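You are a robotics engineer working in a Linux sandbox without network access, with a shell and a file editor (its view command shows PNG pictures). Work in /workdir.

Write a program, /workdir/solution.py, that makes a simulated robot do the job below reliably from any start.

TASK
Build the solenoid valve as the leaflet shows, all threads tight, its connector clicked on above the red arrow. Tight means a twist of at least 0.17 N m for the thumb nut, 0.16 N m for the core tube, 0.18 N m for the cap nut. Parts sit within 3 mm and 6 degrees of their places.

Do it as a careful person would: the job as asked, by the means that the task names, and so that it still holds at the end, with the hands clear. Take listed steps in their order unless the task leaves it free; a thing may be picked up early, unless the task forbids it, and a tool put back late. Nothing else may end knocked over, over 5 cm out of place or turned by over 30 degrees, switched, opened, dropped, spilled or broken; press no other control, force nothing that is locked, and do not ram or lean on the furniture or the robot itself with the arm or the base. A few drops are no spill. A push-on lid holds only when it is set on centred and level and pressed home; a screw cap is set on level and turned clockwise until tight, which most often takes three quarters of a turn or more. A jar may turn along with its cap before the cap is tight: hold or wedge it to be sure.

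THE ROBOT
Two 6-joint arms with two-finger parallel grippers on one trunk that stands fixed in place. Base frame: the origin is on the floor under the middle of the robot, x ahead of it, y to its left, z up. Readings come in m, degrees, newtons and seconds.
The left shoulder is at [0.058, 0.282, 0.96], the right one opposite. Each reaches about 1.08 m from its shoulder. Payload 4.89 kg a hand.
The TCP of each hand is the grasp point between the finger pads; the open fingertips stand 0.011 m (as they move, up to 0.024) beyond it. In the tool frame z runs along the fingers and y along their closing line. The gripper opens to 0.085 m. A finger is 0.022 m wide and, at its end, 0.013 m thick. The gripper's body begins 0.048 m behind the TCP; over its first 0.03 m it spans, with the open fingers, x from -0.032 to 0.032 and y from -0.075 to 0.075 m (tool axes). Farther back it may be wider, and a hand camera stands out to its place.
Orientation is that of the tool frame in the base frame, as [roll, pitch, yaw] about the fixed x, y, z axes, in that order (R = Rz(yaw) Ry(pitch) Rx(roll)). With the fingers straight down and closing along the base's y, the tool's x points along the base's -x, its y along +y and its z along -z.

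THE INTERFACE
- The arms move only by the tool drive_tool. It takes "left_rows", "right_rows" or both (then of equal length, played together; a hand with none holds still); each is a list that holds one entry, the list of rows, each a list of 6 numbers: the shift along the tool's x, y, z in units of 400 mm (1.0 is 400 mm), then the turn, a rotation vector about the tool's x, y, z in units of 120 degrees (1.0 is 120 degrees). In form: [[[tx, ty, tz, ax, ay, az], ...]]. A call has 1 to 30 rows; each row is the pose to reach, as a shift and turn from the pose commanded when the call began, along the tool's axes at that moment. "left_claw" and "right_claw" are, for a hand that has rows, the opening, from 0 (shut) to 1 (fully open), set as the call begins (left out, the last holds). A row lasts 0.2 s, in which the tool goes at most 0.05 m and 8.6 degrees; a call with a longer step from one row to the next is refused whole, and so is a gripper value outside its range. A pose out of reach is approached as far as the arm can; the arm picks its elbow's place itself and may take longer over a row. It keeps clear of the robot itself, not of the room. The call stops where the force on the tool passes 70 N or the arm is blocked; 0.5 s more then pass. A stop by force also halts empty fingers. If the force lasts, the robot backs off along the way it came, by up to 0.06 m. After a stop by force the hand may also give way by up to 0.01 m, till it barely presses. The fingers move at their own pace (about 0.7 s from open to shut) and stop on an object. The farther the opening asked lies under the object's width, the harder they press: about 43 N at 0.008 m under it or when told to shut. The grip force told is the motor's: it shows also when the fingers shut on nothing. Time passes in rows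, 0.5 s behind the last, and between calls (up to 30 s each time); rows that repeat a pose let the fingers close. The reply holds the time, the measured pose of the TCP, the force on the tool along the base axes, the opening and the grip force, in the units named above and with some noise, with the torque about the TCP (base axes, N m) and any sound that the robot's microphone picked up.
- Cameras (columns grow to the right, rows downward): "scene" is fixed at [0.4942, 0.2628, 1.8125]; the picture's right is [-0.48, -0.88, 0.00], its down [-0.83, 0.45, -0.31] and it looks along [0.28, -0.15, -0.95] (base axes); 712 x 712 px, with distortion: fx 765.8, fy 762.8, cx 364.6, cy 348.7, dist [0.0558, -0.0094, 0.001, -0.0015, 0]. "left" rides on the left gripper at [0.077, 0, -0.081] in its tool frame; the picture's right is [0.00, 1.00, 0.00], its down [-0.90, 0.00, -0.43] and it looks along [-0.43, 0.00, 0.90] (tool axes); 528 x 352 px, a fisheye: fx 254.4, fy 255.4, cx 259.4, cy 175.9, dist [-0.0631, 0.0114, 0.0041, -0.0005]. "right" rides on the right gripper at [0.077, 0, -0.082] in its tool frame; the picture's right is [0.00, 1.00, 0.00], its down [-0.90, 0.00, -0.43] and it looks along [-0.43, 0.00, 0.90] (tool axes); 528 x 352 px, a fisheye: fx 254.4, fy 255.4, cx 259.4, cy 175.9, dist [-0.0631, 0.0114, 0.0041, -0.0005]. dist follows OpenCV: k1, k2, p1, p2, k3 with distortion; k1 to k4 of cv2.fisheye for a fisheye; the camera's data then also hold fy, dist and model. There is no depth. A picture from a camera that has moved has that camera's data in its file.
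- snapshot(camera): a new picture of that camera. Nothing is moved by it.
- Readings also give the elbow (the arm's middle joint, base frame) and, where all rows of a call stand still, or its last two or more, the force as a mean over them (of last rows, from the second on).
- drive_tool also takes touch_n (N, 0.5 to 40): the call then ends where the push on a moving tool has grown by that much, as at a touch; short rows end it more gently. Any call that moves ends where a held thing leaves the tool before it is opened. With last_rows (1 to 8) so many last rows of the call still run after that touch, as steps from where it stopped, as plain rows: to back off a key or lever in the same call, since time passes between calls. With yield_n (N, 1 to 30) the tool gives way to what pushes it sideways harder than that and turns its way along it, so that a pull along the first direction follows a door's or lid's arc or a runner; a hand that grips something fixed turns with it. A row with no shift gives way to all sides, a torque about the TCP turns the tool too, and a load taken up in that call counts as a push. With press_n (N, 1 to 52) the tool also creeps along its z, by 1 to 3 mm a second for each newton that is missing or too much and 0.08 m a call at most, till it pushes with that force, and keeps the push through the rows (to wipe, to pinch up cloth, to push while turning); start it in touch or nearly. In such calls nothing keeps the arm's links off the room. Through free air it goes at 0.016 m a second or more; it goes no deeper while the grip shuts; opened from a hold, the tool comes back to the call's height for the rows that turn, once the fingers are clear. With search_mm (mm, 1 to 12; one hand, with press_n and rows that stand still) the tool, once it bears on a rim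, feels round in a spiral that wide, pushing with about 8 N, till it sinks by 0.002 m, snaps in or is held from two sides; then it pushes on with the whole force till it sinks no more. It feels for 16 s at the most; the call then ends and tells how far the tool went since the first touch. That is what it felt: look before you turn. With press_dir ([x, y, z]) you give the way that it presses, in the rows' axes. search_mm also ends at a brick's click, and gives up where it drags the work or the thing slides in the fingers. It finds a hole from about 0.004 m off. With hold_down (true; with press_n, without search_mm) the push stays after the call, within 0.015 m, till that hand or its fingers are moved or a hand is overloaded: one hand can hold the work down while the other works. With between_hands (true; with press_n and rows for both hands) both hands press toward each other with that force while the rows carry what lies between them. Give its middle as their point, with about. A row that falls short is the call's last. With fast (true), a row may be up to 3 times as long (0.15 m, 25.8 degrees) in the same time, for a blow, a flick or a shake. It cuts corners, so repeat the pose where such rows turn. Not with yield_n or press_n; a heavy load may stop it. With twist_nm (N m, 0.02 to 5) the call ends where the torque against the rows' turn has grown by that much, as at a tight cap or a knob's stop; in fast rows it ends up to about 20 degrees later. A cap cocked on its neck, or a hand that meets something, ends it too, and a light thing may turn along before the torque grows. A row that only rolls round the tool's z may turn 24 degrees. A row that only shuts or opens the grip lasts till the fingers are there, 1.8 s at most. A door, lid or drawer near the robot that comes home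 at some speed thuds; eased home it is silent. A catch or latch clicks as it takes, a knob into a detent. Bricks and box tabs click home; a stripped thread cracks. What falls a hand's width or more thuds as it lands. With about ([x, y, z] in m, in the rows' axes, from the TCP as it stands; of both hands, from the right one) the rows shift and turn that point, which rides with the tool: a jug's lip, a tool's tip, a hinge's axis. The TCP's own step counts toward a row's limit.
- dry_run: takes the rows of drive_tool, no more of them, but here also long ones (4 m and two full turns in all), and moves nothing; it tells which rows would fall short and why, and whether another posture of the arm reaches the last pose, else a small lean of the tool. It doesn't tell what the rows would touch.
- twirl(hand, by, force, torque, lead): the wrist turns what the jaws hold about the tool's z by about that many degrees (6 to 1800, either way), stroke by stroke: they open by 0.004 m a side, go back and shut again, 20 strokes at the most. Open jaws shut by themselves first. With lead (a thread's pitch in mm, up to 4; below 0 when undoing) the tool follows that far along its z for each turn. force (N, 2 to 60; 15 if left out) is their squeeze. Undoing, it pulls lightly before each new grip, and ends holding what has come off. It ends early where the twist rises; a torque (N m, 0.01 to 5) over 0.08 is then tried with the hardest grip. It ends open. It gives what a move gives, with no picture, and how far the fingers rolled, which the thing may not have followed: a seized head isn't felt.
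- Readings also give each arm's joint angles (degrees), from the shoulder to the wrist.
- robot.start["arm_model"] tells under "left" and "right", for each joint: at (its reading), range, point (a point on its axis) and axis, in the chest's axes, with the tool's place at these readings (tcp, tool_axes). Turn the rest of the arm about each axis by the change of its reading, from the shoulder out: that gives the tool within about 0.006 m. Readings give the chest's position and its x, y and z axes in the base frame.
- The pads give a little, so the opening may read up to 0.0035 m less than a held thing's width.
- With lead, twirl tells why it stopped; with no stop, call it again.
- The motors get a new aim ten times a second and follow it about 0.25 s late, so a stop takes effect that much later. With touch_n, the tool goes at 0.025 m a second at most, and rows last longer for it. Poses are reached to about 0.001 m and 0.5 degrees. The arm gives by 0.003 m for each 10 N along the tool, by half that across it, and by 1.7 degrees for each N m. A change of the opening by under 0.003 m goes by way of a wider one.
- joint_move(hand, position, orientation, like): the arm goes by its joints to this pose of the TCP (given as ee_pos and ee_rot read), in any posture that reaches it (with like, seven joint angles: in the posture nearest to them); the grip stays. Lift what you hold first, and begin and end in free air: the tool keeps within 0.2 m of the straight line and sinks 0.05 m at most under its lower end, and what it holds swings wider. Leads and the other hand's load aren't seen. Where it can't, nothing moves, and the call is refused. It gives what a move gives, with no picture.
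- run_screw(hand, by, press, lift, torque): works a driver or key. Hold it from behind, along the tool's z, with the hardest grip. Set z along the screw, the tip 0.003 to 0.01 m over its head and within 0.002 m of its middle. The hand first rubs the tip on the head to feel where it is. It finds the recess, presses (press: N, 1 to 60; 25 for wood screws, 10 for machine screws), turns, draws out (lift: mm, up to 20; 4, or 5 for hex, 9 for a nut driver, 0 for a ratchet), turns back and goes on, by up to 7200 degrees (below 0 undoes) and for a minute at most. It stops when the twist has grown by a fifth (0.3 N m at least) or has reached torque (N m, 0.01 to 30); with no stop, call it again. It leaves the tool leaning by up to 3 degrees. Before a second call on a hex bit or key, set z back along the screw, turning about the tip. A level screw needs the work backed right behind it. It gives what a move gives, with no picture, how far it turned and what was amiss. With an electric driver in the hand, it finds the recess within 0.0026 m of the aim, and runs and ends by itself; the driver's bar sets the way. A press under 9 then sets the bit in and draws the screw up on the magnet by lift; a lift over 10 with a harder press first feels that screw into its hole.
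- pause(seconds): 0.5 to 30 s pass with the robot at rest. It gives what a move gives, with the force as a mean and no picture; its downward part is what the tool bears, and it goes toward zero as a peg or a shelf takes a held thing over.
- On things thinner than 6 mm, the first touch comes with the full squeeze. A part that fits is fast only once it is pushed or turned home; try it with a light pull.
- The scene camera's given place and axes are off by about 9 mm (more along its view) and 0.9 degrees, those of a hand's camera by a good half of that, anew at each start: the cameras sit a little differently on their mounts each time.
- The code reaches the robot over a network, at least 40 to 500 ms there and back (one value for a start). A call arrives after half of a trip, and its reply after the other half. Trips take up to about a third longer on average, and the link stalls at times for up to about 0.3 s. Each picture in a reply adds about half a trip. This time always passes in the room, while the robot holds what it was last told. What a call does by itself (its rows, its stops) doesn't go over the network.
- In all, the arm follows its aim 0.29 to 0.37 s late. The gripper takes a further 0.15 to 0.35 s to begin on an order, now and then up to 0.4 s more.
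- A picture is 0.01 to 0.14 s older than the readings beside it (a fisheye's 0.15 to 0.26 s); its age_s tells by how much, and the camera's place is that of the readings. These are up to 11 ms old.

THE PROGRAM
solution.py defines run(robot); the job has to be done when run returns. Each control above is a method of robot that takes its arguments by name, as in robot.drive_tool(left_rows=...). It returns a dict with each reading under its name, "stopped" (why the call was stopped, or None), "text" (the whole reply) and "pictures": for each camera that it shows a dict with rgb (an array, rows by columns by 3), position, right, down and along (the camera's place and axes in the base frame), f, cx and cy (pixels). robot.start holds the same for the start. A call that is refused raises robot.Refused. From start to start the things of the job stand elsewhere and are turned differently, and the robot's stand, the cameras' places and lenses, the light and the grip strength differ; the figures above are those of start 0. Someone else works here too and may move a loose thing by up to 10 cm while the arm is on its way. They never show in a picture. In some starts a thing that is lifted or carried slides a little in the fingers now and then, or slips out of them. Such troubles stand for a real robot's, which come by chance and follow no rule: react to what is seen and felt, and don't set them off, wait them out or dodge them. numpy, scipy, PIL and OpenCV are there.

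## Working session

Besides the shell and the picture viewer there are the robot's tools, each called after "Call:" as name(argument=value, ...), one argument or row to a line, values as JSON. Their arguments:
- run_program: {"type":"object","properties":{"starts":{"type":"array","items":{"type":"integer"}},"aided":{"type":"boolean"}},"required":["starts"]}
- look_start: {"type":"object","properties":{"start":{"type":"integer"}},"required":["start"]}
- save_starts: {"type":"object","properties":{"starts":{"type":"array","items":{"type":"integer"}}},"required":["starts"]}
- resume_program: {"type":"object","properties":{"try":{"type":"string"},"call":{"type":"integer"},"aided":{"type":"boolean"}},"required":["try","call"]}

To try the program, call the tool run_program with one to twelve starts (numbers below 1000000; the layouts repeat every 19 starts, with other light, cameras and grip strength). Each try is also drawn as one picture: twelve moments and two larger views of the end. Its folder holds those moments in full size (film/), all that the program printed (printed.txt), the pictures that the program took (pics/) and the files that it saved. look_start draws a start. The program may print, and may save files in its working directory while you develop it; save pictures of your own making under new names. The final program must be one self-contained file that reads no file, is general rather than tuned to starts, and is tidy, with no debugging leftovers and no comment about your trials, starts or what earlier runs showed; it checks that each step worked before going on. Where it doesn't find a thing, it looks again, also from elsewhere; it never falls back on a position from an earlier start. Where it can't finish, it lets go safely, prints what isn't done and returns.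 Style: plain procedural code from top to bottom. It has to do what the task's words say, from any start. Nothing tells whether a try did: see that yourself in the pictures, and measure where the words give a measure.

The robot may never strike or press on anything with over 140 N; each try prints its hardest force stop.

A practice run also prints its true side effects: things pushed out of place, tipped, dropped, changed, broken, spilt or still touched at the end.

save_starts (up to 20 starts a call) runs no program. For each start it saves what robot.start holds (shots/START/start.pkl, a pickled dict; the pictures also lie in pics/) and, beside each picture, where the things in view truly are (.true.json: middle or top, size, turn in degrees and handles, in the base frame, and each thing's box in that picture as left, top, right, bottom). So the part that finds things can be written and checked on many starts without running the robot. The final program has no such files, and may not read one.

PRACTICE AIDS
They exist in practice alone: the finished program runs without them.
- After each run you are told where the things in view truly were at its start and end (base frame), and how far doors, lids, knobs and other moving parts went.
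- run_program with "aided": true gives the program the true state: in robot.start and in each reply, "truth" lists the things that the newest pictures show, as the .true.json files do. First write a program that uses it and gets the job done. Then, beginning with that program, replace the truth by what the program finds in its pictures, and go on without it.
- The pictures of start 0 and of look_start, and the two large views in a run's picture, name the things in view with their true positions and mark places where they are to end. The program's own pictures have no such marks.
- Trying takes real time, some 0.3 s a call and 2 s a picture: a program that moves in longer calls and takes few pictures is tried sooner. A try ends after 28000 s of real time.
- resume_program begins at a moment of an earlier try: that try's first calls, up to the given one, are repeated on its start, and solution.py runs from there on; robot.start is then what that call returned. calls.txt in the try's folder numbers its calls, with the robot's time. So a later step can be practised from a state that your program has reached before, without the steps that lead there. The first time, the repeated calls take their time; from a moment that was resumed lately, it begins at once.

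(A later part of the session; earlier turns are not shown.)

```bash
cd /workdir; cat src/e_hold.py src/b_vision.py
```

```text
# ---------------------------------------------------------------- taking and setting down

def grip_prism(part):
    return SHAPES[part.name][GRIPS[part.name][0] if tilt_of(part.pose) < 15 else 0]


def grip_axis(part):
    """Which of its axes, x or y, the fingers close along on a square part."""
    axis = int(part.name in ('valve body', 'bonnet'))
    return axis if abs(part.pose[2, axis]) < 0.2 else 1 - axis


def grip_width(part):
    return 2 * grip_prism(part)[2 + grip_axis(part)]


def grip_yaws(part):
    """The tool's yaws at which the fingers close squarely on a part."""
    axis = part.pose[:3, 2]
    if not is_round(grip_prism(part)):
        across = part.pose[:3, grip_axis(part)]
    elif abs(axis[2]) < 0.97:
        across = np.cross(axis, (0, 0, 1))
    else:
        return np.arange(-220, 221, 10)
    return math.degrees(math.atan2(across[1], across[0])) + np.arange(-450, 451, 180) if abs(across[2]) < 0.2 else []


def grip_at(part, yaw, lean, turn=0):
    """The best stance of this yaw and lean to hold a part, and how good a hold it is. With turn, the part is to be
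    set down with the tool leaning so much more: fingertips that then stand out below it make it fall that far."""
    prism, tip = grip_prism(part), tip_reach(grip_width(part))
    axes = tool_at((0, 0, 0, yaw, lean))[:3, :3]
    corners = np.array([(-11, 0, tip), (11, 0, tip)]) @ axes.T
    points = apply(part.pose, cloud(SHAPES[part.name], 3))
    lowest = points[:, 2].min() + (GRIPS[part.name][1] if tilt_of(part.pose) < 15 else 1.8)
    line = apply(part.pose, np.outer(np.arange(prism[5], prism[6], 0.5), (0, 0, 1)))
    places = np.r_[line.mean(0)[:2], lowest - corners[:, 2].min()] + np.outer(np.arange(-50, 51), heading(yaw))

    def on_pads(points, edge):
        local = (points - places[:, None]) @ axes
        return (abs(local[..., 0]) < 11 + edge) & (local[..., 2] < tip + edge) & (local[..., 2] > tip - 37), local
    touching, local = on_pads(line, -0.5)
    worth = np.minimum(touching.sum(1) / 2, 9) - 0.2 * abs((local[..., 0] * touching).sum(1) / (touching.sum(1) + 1e-6))
    worth -= 0.3 * np.maximum(abs(np.arange(-50, 51) + tip * math.sin(math.radians(lean))) - 12, 0)
    wider = abs((points - line[0]) @ axes[:, 1]) > grip_width(part) / 2 + 1.2
    worth[on_pads(points[wider], 0)[0].any(1)] = -99
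    if turn:
        up = axes @ tool_at((0, 0, 0, yaw, lean + turn))[2, :3]
        worth -= 0.7 * np.maximum((points @ up).min() + 1.8 - ((places[:, None] + corners) @ up).min(1), 0)
    return np.r_[places[worth.argmax()], yaw, lean], worth.max()


def has_left(view, thing):
    """Whether a view shows bare mat where a thing near it should be."""
    mask = silhouette(view, shape_of(thing), thing.pose) > view.fingers
    return in_sight(view, middle_of(thing))[1] and mask.sum() > 200 and view.mat[mask].mean() > 0.8 and \
        support([view], shape_of(thing), thing.pose) < 0.1


def examine(hand, part, stance):
    """Looks closely at a part, at last from over a stance, to make sure of what it is and to learn just how it lies.
    After a mishap it may have fallen over, and so is seen from all round."""
    place, wary = np.r_[middle_of(part)[:2], S.level[hand]], S.sweeps > 1 or tilt_of(part.pose) > 15
    over = stance + (0, 0, max(prism[6] for prism in SHAPES[part.name]) / 2 + 12, 0, 0)
    above = over + np.r_[77 * heading(stance[3]), 0, 0]
    if stance[4] or room(hand, above + (0, 0, 40, 0, 0), 85, terrain()) < 8:
        above = over + np.r_[-45 * heading(bearing(hand, stance)), 0, 0] + (0, 0, 20, 0, 0)
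    views = views_round(hand, place) if wary else [view_from(hand, above)]
    wide = min(85, part.width + PLAY + 25)
    travel(hand, over, wide if room(hand, over, wide, terrain([part])) else part.width + PLAY)
    views.append(look(hand))
    others = [thing for thing in S.things if thing is not part]
    for thing in others if not S.troubles else ():
        if any(has_left(view, thing) for view in views):
            raise Trouble(f'the {thing.name} is not where it was')
    set_aside(views, others)
    pose = identify(views, part.name, place, 12, wary)
    if pose is None or has_left(views[-1], new_thing(part.name, pose)):
        raise Trouble(f'the {part.name} is not where it seemed to be')
    part.pose = pose
    note('found', part.name, part.pose[:3, 3], round(yaw_of(part.pose), 1), round(tilt_of(part.pose)))


def take(hand, part, stance):
    """Goes down round a part and grips it."""
    width = part.width
    travel(hand, stance + (0, 0, 6, 0, 0), width + PLAY)
    centre(hand, np.zeros(3), stance, 1.0)
    for _ in range(2):
        shift(hand, (0, 0, stance[2] - tool(hand)[2, 3]), 5, touch_n=5)
        if tool(hand)[2, 3] < stance[2] + 1.5:
            break
    if tool(hand)[2, 3] > stance[2] + 2.5:
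        raise Trouble(f'the fingers met something at the {part.name}')
    set_fingers(hand, width - 9)
    part.in_tool, part.width = inv(tool(hand)) @ part.pose, gap(hand)
    part.in_tool[1, 3] = (inv(tool_at(stance)) @ part.pose)[1, 3]
    note('held', part.name, part.in_tool[:3, 3], gap(hand), S.last[hand + '_finger_force'])
    if not -3.5 < gap(hand) - width < 2.5:
        set_fingers(hand, width + PLAY)
        raise Trouble(f'the {part.name} is not gripped as meant')
    S.held[hand] = part


def let_go(hand):
    """Takes the weight off the fingers and opens them."""
    part, S.held[hand] = S.held[hand], None
    if force(hand)[2] > 3:
        shift(hand, (0, 0, 0.3 * force(hand)[2]))
    part.pose = tool(hand) @ part.in_tool
    set_fingers(hand, part.width + 9)


def free_spots(part, builders):
    """Places with room for a part, the handiest first: near to it, and in good reach of an arm that can build it."""
    free = cv2.distanceTransform(np.uint8(heights([part]) == 0), cv2.DIST_L2, 5)[::10, ::10] * CELL
    spots = GROUND[::10, ::10] + (0, 0, S.table)
    long, wide = (max(prism[side] for prism in SHAPES[part.name]) for side in (2, 3))
    good = (free > wide + 22) & (spots[..., 0] > 650) & (abs(spots[..., 1]) < 450)
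    good[good] = [any(reaches(hand, np.r_[spot + (0, 0, 90), 0, 0], 35) for hand in builders)
                  for spot in spots[good]]
    cost = norm(spots - middle_of(part)) - 6 * np.minimum(free, long + 55) + 3 * np.maximum(720 - spots[..., 0], 0)
    return spots[good][cost[good].argsort()]


def set_down_stances(hand, part, yaw_now, lean, spots, maps):
    """Stances of this lean that bring a held part down on one of the spots, the handiest first."""
    for least in (12, 4):
        for spot in spots[:150:3]:
            for yaw in yaw_now + np.array([0, 30, -30, 60, -60, 90, -90, 130, -130, 180, -180]):
                axes = tool_at((0, 0, 0, yaw, lean))
                points = apply(axes @ part.in_tool, cloud(SHAPES[part.name], 3))
                tips = apply(axes, np.array([(x, 0, tip_reach(part.width)) for x in (-11, 11)]))
                sink = min(points[:, 2].min(), tips[:, 2].min() - 1.5)
                stance = np.r_[spot - np.r_[points.mean(0)[:2], sink], yaw, lean]
                if reaches(hand, stance + (0, 0, 20, 0, 0), 3) and \
                        room(hand, stance, part.width + 9, maps, part) >= least:
                    yield stance


def landing(name, pose):
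    """The pose in which a part comes to rest when it is let go just over the bench."""
    points = cloud(SHAPES[name], 3)
    if tilt_of(pose) < 50:
        level = frame(turn=(0, 0, yaw_of(pose)))
        pose = frame(apply(pose, points).mean(0) - apply(level, points).mean(0)) @ level
    return frame((0, 0, S.table - apply(pose, points)[:, 2].min())) @ pose


def set_down(hand, stance):
    """Carries the held part to a stance and lets it go there, once the bench bears it."""
    part = S.held[hand]
    travel(hand, stance + (0, 0, 10, 0, 0))
    shift(hand, (0, 0, stance[2] - 1 - tool(hand)[2, 3]), 2, touch_n=4)
    check_grip(hand)
    note('set down', part.name, tool(hand)[2, 3] - stance[2])
    let_go(hand)
    part.pose = landing(part.name, part.pose)


def proper_grips(part):
    """Grips to set a part down elsewhere, and more upright if it can be: worth, stance, width and change of lean."""
    tilt, points = tilt_of(part.pose), cloud(SHAPES[part.name], 3)
    tipping = math.degrees(math.atan2(points[points[:, 2] < 1, 0].max(), points[:, 2].mean()))
    goals = [] if tilt < 15 else [(0, 0), (tipping / 3, 2), (tipping * 0.6, 4)] + \
        [(tilt_of(rest), 12) for rest in rest_poses(part.name) if 15 < tilt_of(rest) < tilt - 25]
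    for yaw in grip_yaws(part)[::1 if tilt < 175 else 2]:
        ahead = math.degrees(math.atan2(part.pose[:3, 2] @ heading(yaw), part.pose[2, 2]))
        for turn, cost in [(0, 25)] + [(sign * (abs(ahead) - goal), cost) for goal, cost in goals
                                       for sign in ((1, -1) if tilt > 175 else (np.sign(ahead),))]:
            for lean in range(-66, 40, 6) if turn else (0, -15, -25, -35, -43, -50, -57, 15, 28):
                if -67 < lean + turn < 40:
                    stance, worth = grip_at(part, yaw, lean, turn)
                    if worth > 1.5:
                        yield worth - cost, stance, grip_width(part), turn


def makeshift_grips(part):
    """The like for a part that is hemmed in: along either of its level axes, off its middle, or higher up."""
    points, yaws = apply(part.pose, cloud(SHAPES[part.name], 1.5)), np.array(grip_yaws(part))
    for yaw, lean, high, aside in product(np.r_[yaws, yaws + 90] if len(yaws) < 9 else yaws[::3], (0, 28, -25),
                                          (1.8, 5, 9, 13, 17.5, 22), (0, 4, -4, 8, -8)):
        axes = tool_at((0, 0, 0, yaw, lean))[:3, :3]
        tips = np.r_[points.mean(0)[:2], points[:, 2].min() + high + 11 * abs(axes[2, 0])] + aside * heading(yaw)
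        local = (points - tips) @ axes
        near, firm = (local[(abs(local[:, 0]) < 11 + edge) & (local[:, 2] < edge)] for edge in (1.5, -3))
        width = np.ptp(firm[:, 1]) if len(firm) else 85
        if width < 85 - PLAY and width > np.ptp(near[:, 1]) - 0.5 and local[:, 2].min() > -60:
            a, b = (firm[abs(firm[:, 1] - end) < 0.5].mean(0) for end in (firm[:, 1].min(), firm[:, 1].max()))
            if norm((a - b)[::2]) < 0.3 * width:
                stance = np.r_[tips + axes @ (0, firm[:, 1].min() + width / 2, -tip_reach(width)), yaw, lean]
                yield min(-(a + b)[2], 12) / 2 - abs(aside) / 3, stance, width, 0


def restagings(part, grips, builders, maps):
    """Hands, grips and stances to set down at, that leave a part in a builder's reach; the best first."""
    spots, offers = free_spots(part, builders), []
    for (worth, stance, width, turn), hand in product(grips, HANDS):
        space = reaches(hand, stance + (0, 0, 30, 0, 0)) and room(hand, stance, width + PLAY, maps)
        if space:
            ease = 4 * reaches(hand, stance, 12) - abs(stance[4]) / 15 - abs(stance[3] - stance_of(hand)[3]) / 150
            offers.append((worth + 3 * math.log(space) + ease, hand, stance, width, turn))
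    offers.sort(key=lambda offer: -offer[0])
    for _, hand, stance, width, turn in offers[:12] + [offer for offer in offers[12:] if not offer[4]][:4]:
        part.in_tool, part.width = inv(tool_at(stance)) @ part.pose, width
        for goal in islice(set_down_stances(hand, part, stance[3], stance[4] + turn, spots, maps), 0, 60, 4):
            yield hand, stance, goal


# ---------------------------------------------------------------- pictures

def make_view(hand, picture, tool_pose, gap):
    """A picture with its camera, a map of its edges' directions (as doubled angles), and where it shows bare mat."""
    given = np.eye(4)
    u, _, v = np.linalg.svd(np.array([picture['right'], picture['down'], picture['along']]).T)
    given[:3, :3], given[:3, 3] = u @ v, np.asarray(picture['position']) * 1000
    rgb = picture['rgb'].astype(np.float32)
    level = np.sqrt(cv2.GaussianBlur(rgb, (0, 0), 0.6) + 10)
    gx, gy = cv2.Scharr(level, -1, 1, 0) / 16, cv2.Scharr(level, -1, 0, 1) / 16
    energy = (gx * gx + gy * gy).sum(2)
    field = np.dstack([(gx * gx - gy * gy).sum(2), (2 * gx * gy).sum(2)]) / (energy + 0.35)[..., None]
    view = SimpleNamespace(hand=hand, given=given, rgb=rgb, field=field, tool=tool_pose, gap=gap,
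                           focal=np.array([picture['f'], picture['fy']]), dist=np.asarray(picture['dist']),
                           centre=np.array([picture['cx'], picture['cy']]))
    view.fingers = grown(silhouette(view, hand_shape(gap)[:-3], tool_pose), 3)
    view.mat = bare_mat(view, energy)
    view.blurred = lru_cache(2)(lambda blur: cv2.GaussianBlur(field, (0, 0), blur))
    return view


def grown(image, radius):
    return cv2.dilate(image, cv2.getStructuringElement(cv2.MORPH_ELLIPSE, (2 * radius + 1,) * 2))


def tint(rgb):
    """How red and how blue a colour is, whatever its brightness."""
    level = np.log(rgb + 12)
    return level[..., ::2] - level[..., 1:2]


def bare_mat(view, energy):
    """The wide, smooth stretches of the picture that have the mat's colour."""
    rough = cv2.GaussianBlur(energy, (0, 0), 0.8)
    colour = cv2.GaussianBlur(view.rgb, (0, 0), 1.2)
    tints = tint(colour)
    bench = np.stack(np.meshgrid(np.arange(620, 1100, 8), np.arange(S.wall + 70, 560, 8), [S.table]), -1).reshape(-1, 3)
    uv, sighted = in_sight(view, bench[norm(bench - camera(view)[:3, 3]).argsort()])
    likely = tuple(np.int32(uv[sighted][:900]).T[::-1])
    plain = (rough < 0.18 + 3 * np.median(rough[likely])) & (colour[..., 1] > 25) & (colour.min(2) < 240)
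    plain &= norm(tints - np.median(tints[likely][plain[likely]], 0)) < 0.13
    _, patches, stats, _ = cv2.connectedComponentsWithStats(1 - grown(np.uint8(~plain), 1), connectivity=4)
    return grown(np.uint8((stats[patches, 4] > 2500) & (patches > 0)), 2)


def silhouette(view, shape, pose):
    mask = np.zeros(view.rgb.shape[:2], np.uint8)
    to_camera = inv(camera(view)) @ pose
    for prism in (p for p in shape if p[7] > 0):
        rim = outline(prism, 3)[0]
        ends = np.vstack([np.c_[rim, np.full(len(rim), z)] for z in prism[5:7]])
        corners = np.int32(pixels(view, apply(to_camera, ends)) * 16)
        cv2.fillConvexPoly(mask, cv2.convexHull(corners), 1, shift=4)
    return mask


def camera(view):
    return view.given @ S.mount[view.hand]


def pixels(view, Q):
    """Fisheye projection of points given in the camera's frame."""
    k = view.dist
    r = np.hypot(Q[..., 0], Q[..., 1]) + 1e-9
    angle = np.arctan2(r, Q[..., 2])
    a2 = angle * angle
    scale = angle * (1 + a2 * (k[0] + a2 * (k[1] + a2 * (k[2] + a2 * k[3])))) / r
    return Q[..., :2] * scale[..., None] * view.focal + view.centre


def sample(image, uv, how=cv2.INTER_LINEAR):
    return cv2.remap(image, uv.astype(np.float32), None, how)


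def in_sight(view, points):
    """The pixels of base-frame points, and which of them lie in the picture and not behind the fingers."""
    Q = apply(inv(camera(view)), points)
    uv = pixels(view, Q)
    framed = ((uv > 4) & (uv < np.array(view.rgb.shape[1::-1]) - 5)).all(-1) & (Q[..., 2] > 0.52 * norm(Q))
    column, row = np.moveaxis(np.int32(uv + 0.5) * framed[..., None], -1, 0)
    local = apply(inv(view.tool), points)
    between = (abs(local[..., 1]) < view.gap / 2 - 1) & (norm(local) < 60)
    return uv, framed & (between | (view.fingers[row, column] == 0))


def model_edges(view, shape, pose, step, cover=()):
    """The edges of a posed shape in a view: points, pixels, pixel normals, and the pixels' change with the points."""
    eye = camera(view)
    points, tangents = seen_edges(shape, tuple(np.rint(apply(inv(pose), eye[:3, 3]) / 6) * 6 + 0.1), step)
    points, tangents = apply(pose, points), tangents @ pose[:3, :3].T
    uv, keep = in_sight(view, points)
    for other, other_pose in cover:
        keep &= ~hidden(other, apply(inv(other_pose), points), apply(inv(other_pose), eye[:3, 3]))
    points, tangents, uv = points[keep], tangents[keep], uv[keep]
    slope = (pixels(view, apply(inv(eye), points[:, None] + 0.01 * np.eye(3))) - uv[:, None]) / 0.01
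    along = np.einsum('ni,nij->nj', tangents, slope)
    return points, uv, np.c_[-along[:, 1], along[:, 0]] / norm(along)[:, None], slope


def edge_support(view, uv, normals, field=None):
    """For each point: near 1 where the picture has an edge with that normal, near 0 on plain or rough ground."""
    found = sample(view.field if field is None else field, uv)
    return found[..., 0] * (normals[:, 0] ** 2 - normals[:, 1] ** 2) + found[..., 1] * 2 * normals.prod(1)


def edge_offsets(view, uv, normals, window):
    """How far along its normal the edge near each point lies, in pixels, and how sure that is."""
    s = np.arange(-2.5 * window - 1, 2.5 * window + 1.01, 0.25)
    profile = sample(view.rgb, uv[:, None] + s[:, None] * normals[:, None], cv2.INTER_CUBIC)
    rise = norm(profile[:, 4:] - profile[:, :-4]) / np.sqrt(profile.mean(2).clip(0)[:, 2:-2] + 10)
    weight = rise ** 3 * np.exp(-0.5 * (s[2:-2] / window) ** 2) + 1e-9
    weight /= weight.sum(1)[:, None]
    peak = (weight * rise).sum(1)
    return weight @ s[2:-2], peak ** 2 / (peak ** 2 + 1.5 ** 2)


def edge_scores(views, shape, pose, cover=()):
    """How well the views bear out each of evenly spaced points on a posed shape's edges."""
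    found = [edge_support(view, uv[None], normals)[0] for view in views
             for _, uv, normals, _ in [model_edges(view, shape, pose, 1.5, cover)] if len(uv)]
    return np.concatenate(found) if found else np.zeros(1)


def support(views, shape, pose, cover=()):
    return float(edge_scores(views, shape, pose, cover).mean())


def slide(views, shape, pose, reach, step=1.0, cover=()):
    """The best level shift of a pose, searched on a grid; gives the pose and its support."""
    ticks = np.arange(-reach, reach + 0.1, step)
    shifts = np.stack(np.meshgrid(ticks, ticks), -1).reshape(-1, 2)
    total, count = np.zeros(len(shifts)), 1e-6
    for view in views:
        _, uv, normals, slope = model_edges(view, shape, pose, max(2.0, shape[0][2] / 10), cover)
        if len(uv):
            field = view.blurred(math.ceil(2 * step * np.abs(slope[:, :2]).max()) / 4)
            total += edge_support(view, uv + np.tensordot(shifts, slope[:, :2], (1, 1)), normals, field).sum(1)
            count += len(uv)
    best = total.argmax()
    return frame((*shifts[best], 0)) @ pose, total[best] / count


def fit(views, shape, pose, give, windows=(2, 1.5, 1, 1, 0.7, 0.7), cover=(), mount_give=(0,) * 6):
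    """Draws a pose onto the pictured edges. give: how far it may go along and about x, y, z (base axes).
    With mount_give the camera's seat on the hand is fitted too."""
    stiffness = 0.5 / (np.r_[give, mount_give] + 1e-6) ** 2
    gone = np.zeros(12)
    for window in windows:
        rows, offsets, weights = [], [], []
        for view in views:
            points, uv, normals, slope = model_edges(view, shape, pose, 1.0 + shape[0][2] / 60, cover)
            if len(uv):
                pull = np.einsum('nij,nj->ni', slope, normals)
                eye = camera(view)
                on_camera = pull @ eye[:3, :3]
                rows.append(np.c_[pull, np.radians(np.cross(points - pose[:3, 3], pull)),
                                  -on_camera, -np.radians(np.cross(apply(inv(eye), points), on_camera))])
                offset, sure = edge_offsets(view, uv, normals, window)
                offsets.append(offset)
                weights.append(sure)
        if not rows:
            break
        J, offset, sure = np.vstack(rows), np.concatenate(offsets), np.concatenate(weights)
        change = np.zeros(12)
        for _ in range(3):
            weight = sure / (1 + ((offset - J @ change) / (0.6 * window)) ** 2)
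            change = np.linalg.solve(J.T @ (J * weight[:, None]) + np.diag(stiffness),
                                     J.T @ (weight * offset) - stiffness * gone)
        gone += change
        pose = frame(pose[:3, 3] + change[:3], change[3:6]) @ frame(-pose[:3, 3]) @ pose
        if any(mount_give):
            S.mount[views[0].hand] = S.mount[views[0].hand] @ frame(change[6:9], change[9:])
    return pose
```

```bash
cd /workdir; cat src/d_survey.py
```

```text
# ---------------------------------------------------------------- finding the things

SURE = 0.35     # a likeness that leaves no doubt


def new_thing(name, pose, extra=(), sure=True):
    return SimpleNamespace(name=name, pose=pose, extra=extra, sure=sure)


def shape_of(thing):
    """A thing's shape; the valve's grows with what is built on it."""
    return SHAPES[thing.name] + thing.extra


def middle_of(thing):
    return apply(thing.pose, cloud(SHAPES[thing.name], 3)).mean(0)


def is_round(prism):
    return prism[2] == prism[4]


@lru_cache(None)
def rest_poses(name):
    """The ways in which a part can lie on the bench, upright first."""
    points, poses = cloud(SHAPES[name], 1.0), [np.eye(4)]
    for spin in (0,) if is_round(SHAPES[name][0]) else (0, 90, 180, 270):
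        profile = apply(frame(turn=(0, 0, spin)), points)[:, ::2]
        hull = cv2.convexHull(np.float32(profile))[:, 0]
        for a, b in zip(hull, np.roll(hull, -1, 0)):
            tilt = math.degrees(math.atan2(*(b - a)[::-1]))
            stable = norm(b - a) > 7.5 and 0.05 < (profile.mean(0) - a) @ (b - a) / norm(b - a) ** 2 < 0.95
            if stable and (20 < tilt < 175 or abs(tilt) > 175 and spin == 0 and name not in EITHER_WAY_UP):
                turned = frame(turn=(0, tilt, 0)) @ frame(turn=(0, 0, spin))
                lying = apply(turned, points)
                poses.append(frame(-np.r_[lying.mean(0)[:2], lying[:, 2].min()]) @ turned)
    return poses


def set_aside(views, things):
    """Splits into patches what the views show besides the mat, the fingers and these things."""
    for view in views:
        known = sum((silhouette(view, shape_of(thing), thing.pose) for thing in things), np.zeros_like(view.mat))
        view.known = (grown(known, 3) > 0) | (view.fingers > 0)
        view.patches = cv2.connectedComponents(np.uint8(~view.known & (view.mat == 0)))[1]


def ground_cover(views, things):
    """For each cell of the bench: whether it is seen past these things, and whether it is seen to be bare."""
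    set_aside(views, things)
    bare, seen, ground = 0, 0, np.float32(GROUND + (0, 0, S.table + 3))
    for view in views:
        uv, sighted = map(np.concatenate, zip(*(in_sight(view, strip) for strip in np.array_split(ground, 20))))
        ray = camera(view)[:3, 3] - ground
        weight = sighted * (ray[..., 2] / norm(ray)) ** 3 * (sample(np.uint8(view.known), uv, cv2.INTER_NEAREST) == 0)
        bare, seen = bare + weight * sample(view.mat, uv, cv2.INTER_NEAREST), seen + weight
    return seen > 0.06, (seen > 0.06) & (bare > 0.25 * seen)


def lumps(seen, bare):
    """The middles and radii of the covered patches of the bench, leaving out its edges and the like."""
    covered = np.uint8(seen & ~bare & (abs(GROUND[..., 0] - 850) < 290) & (GROUND[..., 1] > S.wall + 72) & (GROUND[..., 1] < 600))
    lines = sum(cv2.morphologyEx(covered, cv2.MORPH_OPEN, np.ones(size)) for size in ((1, 141), (141, 1)))
    depth = cv2.distanceTransform(np.uint8(covered > lines), cv2.DIST_L2, 5) * CELL
    peaks, found = (depth == grown(depth, 4)) & (depth > 4.9), []
    for radius, place in sorted(zip(depth[peaks], GROUND[peaks].tolist()), reverse=True):
        if all(apart(place, other) > 1.3 * wide + 4 for other, wide in found):
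            found.append((place, radius))
    return [(np.array(place) + (0, 0, S.table), radius) for place, radius in found]


def nearest(views, place, count):
    """The views that show a place best."""
    corners = place + np.array([(12, 0, 0), (-12, 0, 0), (0, 12, 0), (0, -12, 0), (0, 0, 25)])
    clear = [view for view in views if in_sight(view, corners)[1].all()]
    far = [norm(camera(view)[:3, 3] - place) for view in clear]
    return [clear[i] for i in np.argsort(far)[:count] if far[i] < min(far) + 170]


def colour_of(view, mask):
    """How much redder, bluer and brighter than the mat round it a part of a picture is."""
    x, y, width, height = cv2.boundingRect(mask)
    crop = np.s_[max(y - 20, 0):y + height + 20, max(x - 20, 0):x + width + 20]
    core, mat, rgb = cv2.erode(mask[crop], np.ones((3, 3))) > 0, view.mat[crop] > 0, view.rgb[crop]
    if not (core.any() and mat.any()):
        return np.zeros(3)
    red, green, blue = np.log((rgb[core].mean(0) + 12) / (np.median(rgb[mat], 0) + 12))
    return np.array([red - green, blue - green, green])


def colour_fit(name, colour):
    odd = (colour - COLOURS[name]) / (np.array((0.08, 0.08, 0.35)) + 0.3 * np.abs(COLOURS[name]))
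    return math.exp(-0.25 * odd @ odd)


def could_be(views, place, names):
    """Those parts that the patch at a place may be, going by its size and colour where it shows smallest."""
    found = []
    for view in views:
        uv, sighted = in_sight(view, place + (0, 0, 4))
        column, row = np.int32(uv + 0.5)
        if sighted and view.patches[row, column]:
            mask = np.uint8(view.patches == view.patches[row, column])
            found.append((math.sqrt(mask.sum()) * norm(camera(view)[:3, 3] - place) / view.focal[0], colour_of(view, mask)))
    size, colour = min(found, key=lambda f: f[0], default=(0, np.zeros(3)))
    spans = {name: np.sort(np.ptp(cloud(SHAPES[name], 3), axis=0)) for name in names}
    return [name for name, span in spans.items() if colour_fit(name, colour) > 0.25 and
            0.55 * math.sqrt(span[0] * span[1]) < size < 1.5 * math.sqrt(span[1] * span[2]) + 12]


def has_bright_rim(views, pose):
    """Tells the strainer from the large spring, which stands as wide and as high."""
    ring, gleam = np.array([heading(angle) for angle in range(0, 360, 15)]), []
    for view in views:
        rim, hole = (sample(view.rgb, in_sight(view, apply(pose, radius * ring + (0, 0, 16.6)))[0][None])[0].mean(1) + 12
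                     for radius in (7.8, 2.5))
        gleam.append(np.percentile(rim, 30) / hole.mean())
    return np.mean(gleam) > 1.45


def looks_fit(views, name, shape, pose):
    """How well the colour within a posed part's outline suits that part, from 0 to 1."""
    colour = np.mean([colour_of(view, np.uint8(silhouette(view, shape, pose) > view.known)) for view in views], 0)
    twin = name in ('strainer', 'large spring') and tilt_of(pose) < 5 and has_bright_rim(views, pose) != (name == 'strainer')
    return colour_fit(name, colour) / (1 + twin)


def likeness(views, name, shape, pose):
    """How well a posed part explains far views: by its edges, by filling its patch of the picture, and by colour."""
    fills, showing = [], []
    for view in views:
        mask = np.uint8(silhouette(view, shape, pose) > view.known)
        labels = view.patches[mask > 0]
        if labels.any():
            left, top, width, height = cv2.boundingRect(mask)
            crop = np.s_[max(top - 20, 0):top + height + 20, max(left - 20, 0):left + width + 20]
            beyond = np.isin(view.patches[crop], labels[labels > 0]) > grown(mask[crop], 3)
            fills.append((labels > 0).sum() / (len(labels) + beyond.sum()))
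            showing.append(view)
    if not fills:
        return 0.0
    fill = np.mean(sorted(fills)[len(fills) // 3:]) * len(fills) / len(views)
    return support(views, shape, pose) * fill * looks_fit(showing, name, shape, pose)


def turns(shape, pose):
    """Whether it shows when a shape in this pose is turned on the bench."""
    return not is_round(shape[0]) or 5 < tilt_of(pose) < 175


def placings(views, shape, place, rest, reach):
    """The rough poses near a place in which a shape that rests this way fits the views' edges best."""
    yaws = range(0, 360, 6 if shape[0][2] > 50 else 15) if turns(shape, rest) else (0,)
    poses, scores = zip(*(slide(views[:2 if any(yaws) else None], shape, frame(place, (0, 0, yaw)) @ rest, reach,
                                max(1.5, reach / 12)) for yaw in yaws))
    return [poses[i] for i in np.argsort(scores)[::-1] if scores[i] >= max(scores[i - 1], scores[(i + 1) % len(yaws)])][:3]


def refined(views, shape, pose):
    return fit(views, shape, slide(views, shape, pose, 4)[0], (3, 3, 0, 0, 0, 8 * turns(shape, pose)), (3, 2, 1.5, 1))


def weigh(views, name, place, rests, reach):
    """A part's best pose near a place in close views, and the weight of all the edges that speak for it."""
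    shape = SHAPES[name]
    poses = [refined(views, shape, pose) for rest in rests for pose in placings(views, shape, place, rest, reach)]
    weights = [(edge_scores(views, shape, pose) - 0.2).sum() * (1 if tilt_of(pose) < 5 else 0.8) for pose in poses]
    pose = poses[np.argmax(weights)]
    return pose, max(weights) * looks_fit(views, name, shape, pose)


def identify(views, name, place, reach, may_lie):
    """The pose in which close views show a part near a place; None if they show nothing there, or another thing."""
    shape = SHAPES[name]
    pose, weight = weigh(views, name, place, rest_poses(name)[:None if may_lie else 1], reach)
    rivals = [weigh(views, other, place, [np.eye(4)], reach)[1]
              for other in could_be(views, place, {'block', *(step.name for step in STEPS[S.done:])} - {name})]
    note('examined', name, weight, support(views, shape, pose), looks_fit(views, name, shape, pose), np.array(rivals))
    if support(views, shape, pose) < (0.15 if 'spring' in name else 0.27) or looks_fit(views, name, shape, pose) < 0.25 or \
            max(rivals, default=0) > 1.25 * weight + 15:
        return None
    return fit(views, shape, pose, (2, 2, 0, 0, 0, 3 * turns(shape, pose)), (1, 0.7, 0.7))


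def doubts(name, place):
    """One, and one more for each time that a hand has gone for this part at this place in vain."""
    return 1 + sum(name == other and apart(place, there) < 20 for other, there in S.tried)


def recognise(views, things, wanted, least):
    """Adds to the things those wanted parts that seem to stand on the bench, the likeliest first.
    A fainter likeness will do for a part that shows where the last sweep had it."""
    offers = []
    for place, radius in lumps(*ground_cover(views, things)) if wanted else ():
        chosen = nearest(views, place, 4)
        for name in could_be(chosen, place, set(wanted)):
            shape = SHAPES[name] + (S.valve.extra if name == 'valve body' else ())
            wide, long = (max(pick(prism[2:4]) for prism in SHAPES[name]) for pick in (min, max))
            for pose in placings(chosen, shape, place, np.eye(4), long - wide + 14) if wide / 2 < radius < wide + 16 else ():
                if likeness(chosen, name, shape, pose) > 0.02:
                    pose = refined(chosen, shape, pose)
                    offers.append((likeness(chosen, name, shape, pose) / doubts(name, place), pose, name))
    for score, pose, name in sorted(offers, key=lambda offer: -offer[0]):
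        thing = new_thing(name, pose, S.valve.extra if name == 'valve body' else (), score > SURE)
        again = least < SURE and any(name == old.name and apart(middle_of(thing), middle_of(old)) < 6 for old in S.things)
        if score > least / (1 + again) and name in wanted and all(apart(middle_of(thing), middle_of(other)) > 18 for other in things):
            wanted.remove(name)
            things.append(thing)
            note('seen', name, round(score, 2), pose[:3, 3], round(yaw_of(pose)), round(tilt_of(pose)))


def clutter_of(seen, bare, things):
    """How high to take all else on the bench to be: like the leaflet, it rises behind its front edge.
    A patch that only hugs a known thing is that thing's shadow."""
    beside = np.zeros_like(bare)
    for thing in things:
        points = apply(thing.pose, cloud(shape_of(thing), 2))
        covered = np.zeros(bare.shape, np.uint8)
        covered[cells(points)] = 1
        beside |= cv2.distanceTransform(1 - covered, cv2.DIST_L2, 5) * CELL < 16 + 0.3 * np.ptp(points[:, 2])
    unknown = np.uint8(~bare & (seen | (grown(np.uint8(beside), 8) == 0)) & np.maximum.accumulate(bare, 0))
    patches = cv2.connectedComponents(cv2.morphologyEx(unknown, cv2.MORPH_OPEN, np.ones((4, 4))))[1]
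    unknown = np.isin(patches, patches[(patches > 0) & ~beside])
    rows = np.arange(len(GROUND))[:, None]
    depth = (rows - np.maximum.accumulate(np.where(unknown, 0, rows), 0)) * CELL
    unseen = {step.name for step in STEPS[S.done:]} - {thing.name for thing in things}
    tallest = max([45] + [prism[6] for name in unseen for prism in SHAPES[name]])
    return np.float32(unknown * np.minimum(15 + 1.9 * depth, np.where(GROUND[..., 0] > 850, 280, tallest)))


def sweep(hand, number):
    """Pictures of a hand's half of the bench; each sweep looks from other places."""
    side, aside, height = SIDE[hand], (0, 70, -50)[number % 3], S.table + (160, 140, 180)[number % 3]
    end = 520 if hand == 'left' else -S.wall - 200
    plan = [(660, y, 90) for y in np.linspace(end, 30, 4)] + [(850, y, -90) for y in np.linspace(100, end - 40, 3)]
    return [view_from(hand, (x, side * (y + aside), height, side * (yaw - aside / 2), 0)) for x, y, yaw in plan]


def view_from(hand, stance):
    """A picture from a stance, or from as near to it as the arm gets freely."""
    stance, maps = np.array(stance, float), terrain()
    for _ in range(60):
        raised = stance + (0, 0, 40, 0, 0)
        if reaches(hand, raised, 4) and room(hand, raised, 85, maps) >= 12:
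            break
        way, facing = (480, 270 * SIDE[hand]) - stance[:2], bearing(hand, stance) + 11 * SIDE[hand]
        stance[:3] += (*12 * way / norm(way), 6 * (stance[2] < S.table + 260))
        stance[3] = np.clip(stance[3], facing - 150, facing + 150)
    travel(hand, stance)
    return look(hand)


def find_wall():
    """A wall stands just beyond the bench's right end, which shows as a long straight edge."""
    ys, borne, count = np.arange(-850, -450, 1.5), 0, 8
    lines = np.stack(np.meshgrid(np.arange(630, 1000, 5.0), ys, [S.table]), -1)[:, :, 0]
    for x, height in ((740, 230), (780, 150), (680, 190)):
        view = view_from('right', (x, -320, S.table + height, 0, 0))
        uv, sighted = in_sight(view, lines)
        along = np.gradient(uv, axis=1)
        double = 2 * np.arctan2(along[..., 0], -along[..., 1])
        borne += ((sample(view.field, uv) * np.dstack([np.cos(double), np.sin(double)])).sum(2) * sighted).sum(1)
        count += sighted.sum(1)
        score = borne / count
        end = ys[score.argmax()]
        note('wall', end, score.max(), score[abs(ys - end) > 12].max())
        if score.max() > 0.1 + 1.3 * score[abs(ys - end) > 12].max():
            S.wall = end - 55
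            return
    raise Trouble('the end of the bench is not to be seen')


def find_valve(views):
    """Looks for the valve in the views, and tells whether it is there. Its arrow is taken to face as before."""
    found = []
    recognise(views, found, ['valve body'], 0.28)
    if found:
        turned = S.valve.pose is not None and abs(wrap(yaw_of(found[0].pose) - yaw_of(S.valve.pose))) > 90
        S.valve.pose, S.sighted = found[0].pose @ frame(turn=(0, 0, 180 * turned)), {}
    return bool(found)


def leads(name):
    """The patches of the last sweep that no sure thing explains, the likeliest to be this part first."""
    offers, places, reach = [], [], 8 + np.ptp(cloud(SHAPES[name], 3), axis=0).max() / 3.5
    for place, radius in lumps(*ground_cover(S.swept, [thing for thing in S.as_swept if thing.sure])):
        views = nearest(S.swept, place, 3)
        if radius < 35 and views:
            pose, weight = weigh(views, name, place, rest_poses(name), reach)
            weight *= (1 + len(could_be(views, place, [name]))) / math.sqrt(len(views)) / doubts(name, place)
            offers.append((weight, middle_of(new_thing(name, pose))))
    for _, place in sorted(offers, key=lambda offer: -offer[0]):
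        if place[0] > 610 and all(apart(place, other) > 20 for other in places):
            places.append(np.r_[place[:2], S.table])
    return places


def search(name):
    """Looks closely at the likeliest places for a part, till one clearly shows it or all have been seen."""
    found = []
    for place in leads(name)[:5]:
        close = views_round(HANDS[int(place[1] < 0)], place)
        set_aside(close, [thing for thing in S.things if thing.sure])
        part = new_thing(name, identify(close, name, place, 20, True))
        note('searched', name, place, part.pose is not None)
        if part.pose is not None and could_be(close, np.r_[middle_of(part)[:2], S.table], [name]):
            score = support(close, SHAPES[name], part.pose) * looks_fit(close, name, SHAPES[name], part.pose)
            note('scored', score, doubts(name, place))
            if score > 0.2:
                found.append((score / doubts(name, place) ** 0.3, part, close))
                if found[-1][0] > 0.33:
                    break
                continue
        S.tried.append((name, place))
    if found:
        _, part, close = max(found, key=lambda f: f[0])
        S.things, S.as_swept = ([part] + [thing for thing in things if thing.sure or thing.name != name and
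                                          apart(middle_of(thing), middle_of(part)) > 14] for things in (S.things, S.as_swept))
        S.clutter = clutter_of(*ground_cover(S.swept + close, S.as_swept), S.as_swept)


def survey():
    """Finds the valve and all parts that are still to be built, and maps what else stands on the bench."""
    if S.wall == GROUND[0, 0, 1]:
        find_wall()
    views = [view for hand in HANDS for view in sweep(hand, S.sweeps)]
    S.sweeps += 1
    half = len(views) // 2
    if not (find_valve(views) if S.calibrated else find_valve(views[:half]) or find_valve(views[half:])):
        raise Trouble('the valve body is not to be seen')
    things, wanted = [S.valve], ['block'] + [step.name for step in STEPS[S.done:]]
    if not S.calibrated:
        S.things, S.clutter = things, np.maximum(clutter_of(*ground_cover(views, things), things), 80)
        calibrate()
    for least in (SURE, SURE, 0.16):
        recognise(views, things, wanted, least)
    S.things, S.clutter = things, clutter_of(*ground_cover(views, things), things)
    S.swept, S.as_swept = views, [copy(thing) for thing in things]


def arrow_side(views, pose):
    """1 if the red arrow shows on the -y side of this pose of the valve, -1 if on the other, 0 if on neither."""
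    patch, counts = np.array([(x, y, 7.5) for x in range(-12, 13) for y in range(-47, -29)]), [0, 0]
    for view in views:
        for side in (0, 1):
            uv, sighted = in_sight(view, apply(pose @ frame(turn=(0, 0, 180 * side)), patch))
            tints = tint(sample(view.rgb, uv[None])[0])
            counts[side] += (sighted & (tints[:, 0] > 0.55) & (tints[:, 0] + tints[:, 1] > 0.35)).sum()
    note('arrow', *counts)
    return int(counts[0] > 3 * counts[1] + 30) - int(counts[1] > 3 * counts[0] + 30)


def views_of(hand, place, plan):
    """Pictures from stances given as distance ahead and aside, height, yaw and lean, as the arm faces a place."""
    facing = bearing(hand, place) + 9 * SIDE[hand]
    return [view_from(hand, (*(place + ahead * heading(facing) + aside * heading(facing + 90) + (0, 0, height)),
                             facing + yaw, lean)) for ahead, aside, height, yaw, lean in plan]


def views_round(hand, place):
    """Close pictures of a place on the bench, from above and from either side."""
    return views_of(hand, place, ((77, 0, 80, 0, 0), (0, 20, 75, -90, 0), (0, -20, 75, 90, 0)))


def seat_camera(views, pose):
    """Fits a hand camera's seat and the valve body's pose to views of the body; gives that pose."""
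    shape, hand, mount_give, tries = SHAPES['valve body'], views[0].hand, (4, 4, 4, 0.5, 0.5, 0.5), []
    for seat in [(x, y, 0) for x in (-7, 0, 7) for y in (-7, 0, 7)]:
        S.mount[hand] = frame(seat)
        tried = slide(views[1::2], shape, pose, 20, 2)[0]
        tried = fit(views[1::2], shape, tried, (9, 9, 0, 0, 0, 3), (6, 4, 3, 2), mount_give=mount_give)
        tries.append((support(views[1::2], shape, tried), S.mount[hand], tried))
    _, S.mount[hand], pose = max(tries, key=lambda t: t[0])
    pose = fit(views, shape, pose, (9, 9, 0, 0, 0, 3), (4, 3, 2, 1.5), mount_give=mount_give)
    return fit(views, shape, pose, (3, 3, 1, 0, 0, 1), (2, 1.5, 1, 1, 0.7, 0.7, 0.7), mount_give=mount_give)


def calibrate():
    """Finds from pictures of the valve body how each camera really sits on its hand, and where the arrow is."""
    for hand in HANDS:
        views = views_of(hand, S.valve.pose[:3, 3],
                         ((-30, 0, 110, 0, 35), (0, -60, 110, -20, 0), (0, 0, 100, -45, 0), (0, 0, 100, -135, 0),
                          (-60, 0, 150, -155, 0), (0, 60, 110, 20, 0), (0, 0, 100, 45, 0), (0, 0, 100, 135, 0)))
        pose = seat_camera(views, frame((0, 0, S.table - S.valve.pose[2, 3])) @ S.valve.pose)
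        scores = [support([view], SHAPES['valve body'], pose) for view in views]
        note('calibrated', hand, pose[:3, 3], yaw_of(pose), S.mount[hand][:3, 3], np.array(scores), Rotation.from_matrix(S.mount[hand][:3, :3]).as_rotvec(degrees=True))
        if min(scores) < max(0.35, 0.7 * np.median(scores)):
            S.mount[hand] = np.eye(4)
            raise Trouble('the pictures of the valve body disagree')
        side = arrow_side(views, pose)
        if not side:
            raise Trouble('the red arrow is not to be seen')
        S.valve.pose = S.sighted[hand] = pose @ frame(turn=(0, 0, 90 - 90 * side))
        S.level[hand] = pose[2, 3]
    S.calibrated = True


def sight_valve(hand):
    """The valve's pose as this arm's own readings have it."""
    if hand not in S.sighted:
        shape, pose = shape_of(S.valve), S.valve.pose.copy()
        pose[2, 3] = S.level[hand]
        views = views_of(hand, pose[:3, 3], [(0, 0, 100, yaw, 0) for yaw in (-135, -45, 45, 135)])
        pose = fit(views, shape, slide(views, shape, pose, 12, 1.5)[0], (3, 3, 0, 0, 0, 4), (4, 3, 2, 1.5, 1, 0.7, 0.7))
        note('sighted', hand, pose[:3, 3], yaw_of(pose), support(views, shape, pose))
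        if support(views, shape, pose) < 0.4:
            raise Trouble('the valve is not where it was')
        if arrow_side(views, pose) < 0:
            S.valve.pose = pose @ frame(turn=(0, 0, 180))
            raise Trouble('the valve has been turned round')
        S.valve.pose = S.sighted[hand] = pose
    return S.sighted[hand]
```

```bash
cd /workdir; cat tmp/cy.py; ls runs | tail -30; cat dev/notes.sh; cat dev/lg.sh; d=$(ls -d runs/022_* | head -1); ls $d; dev/notes.sh $d 'screwed|tighten|coil stands|squared' 220
```

```text
import sys; sys.path.insert(0,'/workdir/dev')
import pickle,glob,numpy as np
def calls(r):
    for f in sorted(glob.glob(r+'/calls0*.pkl')):
        with open(f,'rb') as h:
            while True:
                try: yield pickle.load(h)
                except EOFError: break
for r in sorted(glob.glob('runs/021_*')):
    out={k:[] for k in ('core tube','valve coil','coil ring','cap nut','valve body')}; on=False
    for n,(name,kw,rep) in enumerate(calls(r)):
        T={t['name']:t for t in rep.get('truth') or ()}
        on|='valve coil' in T and 0.83<T['valve coil']['centre'][2]<0.838
        for k in out:
            if on and k in T and (T[k]['centre'][2]>0.82 or k=='valve body'):
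                v=round(T[k]['yaw'])
                if not out[k] or out[k][-1][1]!=v: out[k].append((n,v))
    print(r[5:],' | '.join(k[-4:]+' '+' '.join('%d:%d'%x for x in v[-4:]) for k,v in out.items()))
020_start84
020_start85
020_start87
020_start88
020_start89
020_start90
020_start91
020_start94
021_start100
021_start101
021_start102
021_start106
021_start110
021_start95
021_start96
021_start97
021_start98
021_start99
022_start103
022_start104
022_start105
022_start107
022_start108
022_start109
022_start111
022_start112
022_start113
022_start114
022_start117
022_start118
#!/bin/bash
# notes.sh run [pattern to keep] [width]
grep '^#' runs/$1/log.txt | sed 's/np.float64(\([^)]*\))/\1/g; s/  */ /g; s/^# //; s/\[ /[/g; s/ \]/]/g' | grep -E "${2:-.}" | cut -c1-${3:-170}
#!/bin/bash
# lg.sh run from to
awk -v a=$2 -v b=$3 '{if ($1!="#") n=$1; if (n>=a && n<=b) print}' runs/$1/log.txt | sed "s/stopped: the force on the tool changed by as much as wa.*/TOUCH/; s/'left_claw'/c/; s/'right_claw'/c/; s/  */ /g; s/ T \[[^]]*\]//; s/drive //" | cut -c1-${4:-200}
calls.txt
calls00.pkl
calls01.pkl
film
film.png
log.txt
pics
printed.txt
solution.pygrep: runs/runs/022_start103/log.txt: No such file or directory
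```

```bash
cd /workdir; for r in 022_start103 022_start107; do dev/notes.sh $r 'screwed|tighten|coil stands|squared' 260; done; grep -n twirl runs/022_start107/log.txt | cut -c1-330 | tail -36
```

```text
[243 759s] screwed thumb nut 7 9.0 the twist at the wrist rose to the torque asked for 
[288 1025s] screwed thumb nut 7 9.0 the twist at the wrist rose to the torque asked for 
[381 1338s] screwed core tube 5 0.0 the twist at the wrist rose to the torque asked for 
[480 1730s] screwed cap nut 7 19.0 the twist at the wrist rose to the torque asked for 
[489 1746s] coil stands 3.79 
[495 1763s] squared None [-0.01, 0.03, 0.3] [0.34 -0.74 2.36] 
[509 1798s] coil stands 0.88 
[207 636s] screwed thumb nut 7 9.0 the twist at the wrist rose to the torque asked for 
[260 906s] screwed thumb nut 7 9.0 the twist at the wrist rose to the torque asked for 
[400 1370s] screwed core tube 4 317.0 the twist at the wrist rose to the torque asked for 
[558 1897s] screwed cap nut 7 0.0 the twist at the wrist rose to the torque asked for 
[567 1913s] coil stands 5.26 
[572 1926s] squared stopped in row 8 (right hand): the torque grew by the amount asked; the commanded pose is now the measured one [0.0, -0.01, 0.09] [-0.2 0. -0.6] 
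[586 1959s] coil stands 3.08 
[593 1973s] squared stopped in row 4 (right hand): the torque grew by the amount asked; the commanded pose is now the measured one [-0.03, 0.02, 0.04] [-0.6 0.5 -0.5] 
[607 2005s] coil stands 3.12 
256:190 453.6 twirl l {'by': 360, 'lead': 1.0, 'torque': 0.26}  -> [722.3  53.4 826.2] [179.8, 0.3, 9.8] F [-0.35, 0.23, 0.05] T [0.0, -0.02, 0.01] g 37.4 0.1 fingers rolled: 360.0 | strokes: 3 
258:192 483.5 twirl l {'by': 360, 'lead': 1.0, 'torque': 0.26}  -> [723.3  53.3 826.2] [179.9, 0.0, 9.9] F [0.19, 0.1, -0.2] T [0.03, 0.01, 0.0] g 37.4 0.1 fingers rolled: 360.0 | strokes: 3 
260:194 514.3 twirl l {'by': 360, 'lead': 1.0, 'torque': 0.26}  -> [723.4  53.1 825.7] [-179.6, 0.0, 10.0] F [0.0, 0.05, 0.06] T [0.0, 0.02, 0.0] g 37.4 0.2 fingers rolled: 360.0 | strokes: 3 
263:197 546.9 twirl l {'by': 360, 'lead': 1.0, 'torque': 0.26}  -> [723.3  53.2 826.1] [-180.0, -0.1, 9.8] F [-0.21, 0.07, 0.03] T [0.01, -0.01, 0.0] g 37.4 0.1 fingers rolled: 360.0 | strokes: 3 
266:200 578.8 twirl l {'by': 360, 'lead': 1.0, 'torque': 0.26}  -> [723.4  53.5 825.6] [179.5, 0.0, 9.8] F [-0.06, -0.11, -0.18] T [0.0, 0.01, 0.0] g 37.4 0.1 fingers rolled: 360.0 | strokes: 3 
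270:204 611.9 twirl l {'by': 360, 'lead': 1.0, 'torque': 0.26}  -> [722.8  53.3 825.6] [179.8, 0.1, 9.7] F [0.01, -0.21, 0.04] T [0.0, -0.01, 0.0] g 37.4 0.0 fingers rolled: 360.0 | strokes: 3 
273:207 636.4 twirl l {'by': 360, 'lead': 1.0, 'torque': 0.26}  -> [723.9  53.2 826.9] [-179.6, -0.1, 168.3] F [-0.02, -0.06, 0.05] T [0.0, -0.02, -0.03] g 37.6 0.1 fingers rolled: 9.0 | strokes: 2 | stopped: the twist at the wrist rose to the torque asked for 
312:236 719.7 twirl l {'by': 360, 'lead': 1.0, 'torque': 0.26}  -> [731.4 -42.3 826.2] [179.5, 0.1, 130.0] F [0.04, 0.25, -0.02] T [-0.02, 0.02, -0.01] g 37.5 0.0 fingers rolled: 360.0 | strokes: 4 
317:241 755.3 twirl l {'by': 360, 'lead': 1.0, 'torque': 0.26}  -> [731.3 -42.4 825.6] [179.4, -0.2, 130.4] F [0.16, 0.12, -0.05] T [0.01, 0.0, 0.01] g 37.5 0.0 fingers rolled: 360.0 | strokes: 4 
322:246 790.3 twirl l {'by': 360, 'lead': 1.0, 'torque': 0.26}  -> [730.9 -42.1 825.5] [179.1, 0.1, 130.1] F [-0.29, 0.1, 0.21] T [0.01, 0.0, -0.01] g 37.4 0.0 fingers rolled: 360.0 | strokes: 4 
326:250 824.0 twirl l {'by': 360, 'lead': 1.0, 'torque': 0.26}  -> [731.  -42.2 826.2] [179.3, 0.0, 130.0] F [0.12, 0.0, 0.01] T [0.01, -0.02, 0.02] g 37.4 0.2 fingers rolled: 360.0 | strokes: 4 
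328:252 855.4 twirl l {'by': 360, 'lead': 1.0, 'torque': 0.26}  -> [731.  -42.4 825.3] [179.0, -0.1, 130.2] F [0.03, 0.03, 0.07] T [0.01, 0.02, -0.01] g 37.4 0.1 fingers rolled: 360.0 | strokes: 4 
332:256 888.5 twirl l {'by': 360, 'lead': 1.0, 'torque': 0.26}  -> [731.3 -42.4 826.9] [179.4, 0.0, 130.5] F [-0.14, -0.03, 0.15] T [-0.02, -0.01, 0.01] g 37.4 0.0 fingers rolled: 360.0 | strokes: 4 
336:260 906.5 twirl l {'by': 360, 'lead': 1.0, 'torque': 0.26}  -> [731.9 -43.5 827.1] [179.6, 0.0, 114.7] F [0.03, 0.11, -0.01] T [-0.01, 0.04, 0.01] g 37.4 0.0 fingers rolled: 9.0 | strokes: 2 | stopped: the twist at the wrist rose to the torque asked for 
515:395 1272.3 twirl r {'by': 360, 'lead': 1.0, 'torque': 0.26}  -> [726.9   5.1 853.7] [-179.9, -0.2, 169.9] F [0.11, -0.2, -0.31] T [0.0, 0.0, 0.01] g 28.7 0.1 fingers rolled: 360.0 | strokes: 4 
516:396 1301.1 twirl r {'by': 360, 'lead': 1.0, 'torque': 0.26}  -> [727.5   5.2 852.3] [179.8, -0.4, 169.8] F [0.0, 0.24, -0.03] T [0.0, 0.0, 0.0] g 28.7 0.0 fingers rolled: 360.0 | strokes: 4 
518:398 1332.0 twirl r {'by': 360, 'lead': 1.0, 'torque': 0.26}  -> [726.8   5.2 853.2] [179.8, -0.9, 170.2] F [-0.11, 0.31, 0.01] T [-0.01, 0.0, -0.01] g 28.7 0.0 fingers rolled: 360.0 | strokes: 4 
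520:400 1369.6 twirl r {'by': 360, 'lead': 1.0, 'torque': 0.26}  -> [726.3   5.3 852. ] [180.0, -0.5, 173.9] F [-0.18, 0.15, -0.08] T [-0.01, 0.0, -0.01] g 28.7 0.0 fingers rolled: 317.0 | strokes: 5 | stopped: the twist at the wrist rose to the torque asked for 
708:544 1722.7 twirl r {'by': 360, 'lead': 1.0, 'torque': 0.26}  -> [727.1   5.3 892.1] [-179.7, 0.4, 169.8] F [0.07, 0.15, 0.2] T [0.02, 0.0, -0.01] g 41.1 0.0 fingers rolled: 360.0 | strokes: 4 
709:545 1752.9 twirl r {'by': 360, 'lead': 1.0, 'torque': 0.26}  -> [727.1   5.4 891.1] [-179.3, 0.7, 169.3] F [0.13, 0.06, -0.1] T [0.06, 0.01, 0.04] g 41.1 0.1 fingers rolled: 360.0 | strokes: 4 
712:548 1785.6 twirl r {'by': 360, 'lead': 1.0, 'torque': 0.26}  -> [727.3   5.1 891.3] [-180.0, 0.3, 169.3] F [-0.04, 0.02, -0.16] T [0.03, -0.01, 0.02] g 41.1 0.1 fingers rolled: 360.0 | strokes: 4 
714:550 1816.8 twirl r {'by': 360, 'lead': 1.0, 'torque': 0.26}  -> [726.9   5.5 891.3] [-179.7, 0.6, 169.7] F [-0.11, 0.04, 0.05] T [0.0, 0.01, -0.01] g 41.1 0.1 fingers rolled: 360.0 | strokes: 4 
718:554 1851.5 twirl r {'by': 360, 'lead': 1.0, 'torque': 0.26}  -> [726.8   5.3 891.6] [-179.6, 1.1, 170.0] F [0.04, -0.06, 0.18] T [0.02, -0.01, 0.01] g 41.1 0.0 fingers rolled: 360.0 | strokes: 4 
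721:557 1884.5 twirl r {'by': 360, 'lead': 1.0, 'torque': 0.26}  -> [727.5   5.3 891.9] [179.7, -0.3, 169.9] F [0.03, 0.28, -0.04] T [0.01, 0.01, 0.02] g 41.1 0.1 fingers rolled: 360.0 | strokes: 4 
722:558 1897.3 twirl r {'by': 360, 'lead': 1.0, 'torque': 0.26}  -> [727.5   5.3 892.1] [179.7, -0.3, 161.9] F [-0.09, -0.07, -0.15] T [0.01, 0.0, -0.02] g 41.1 0.0 fingers rolled: 0.0 | strokes: 2 | stopped: the twist at the wrist rose to the torque asked for 
```

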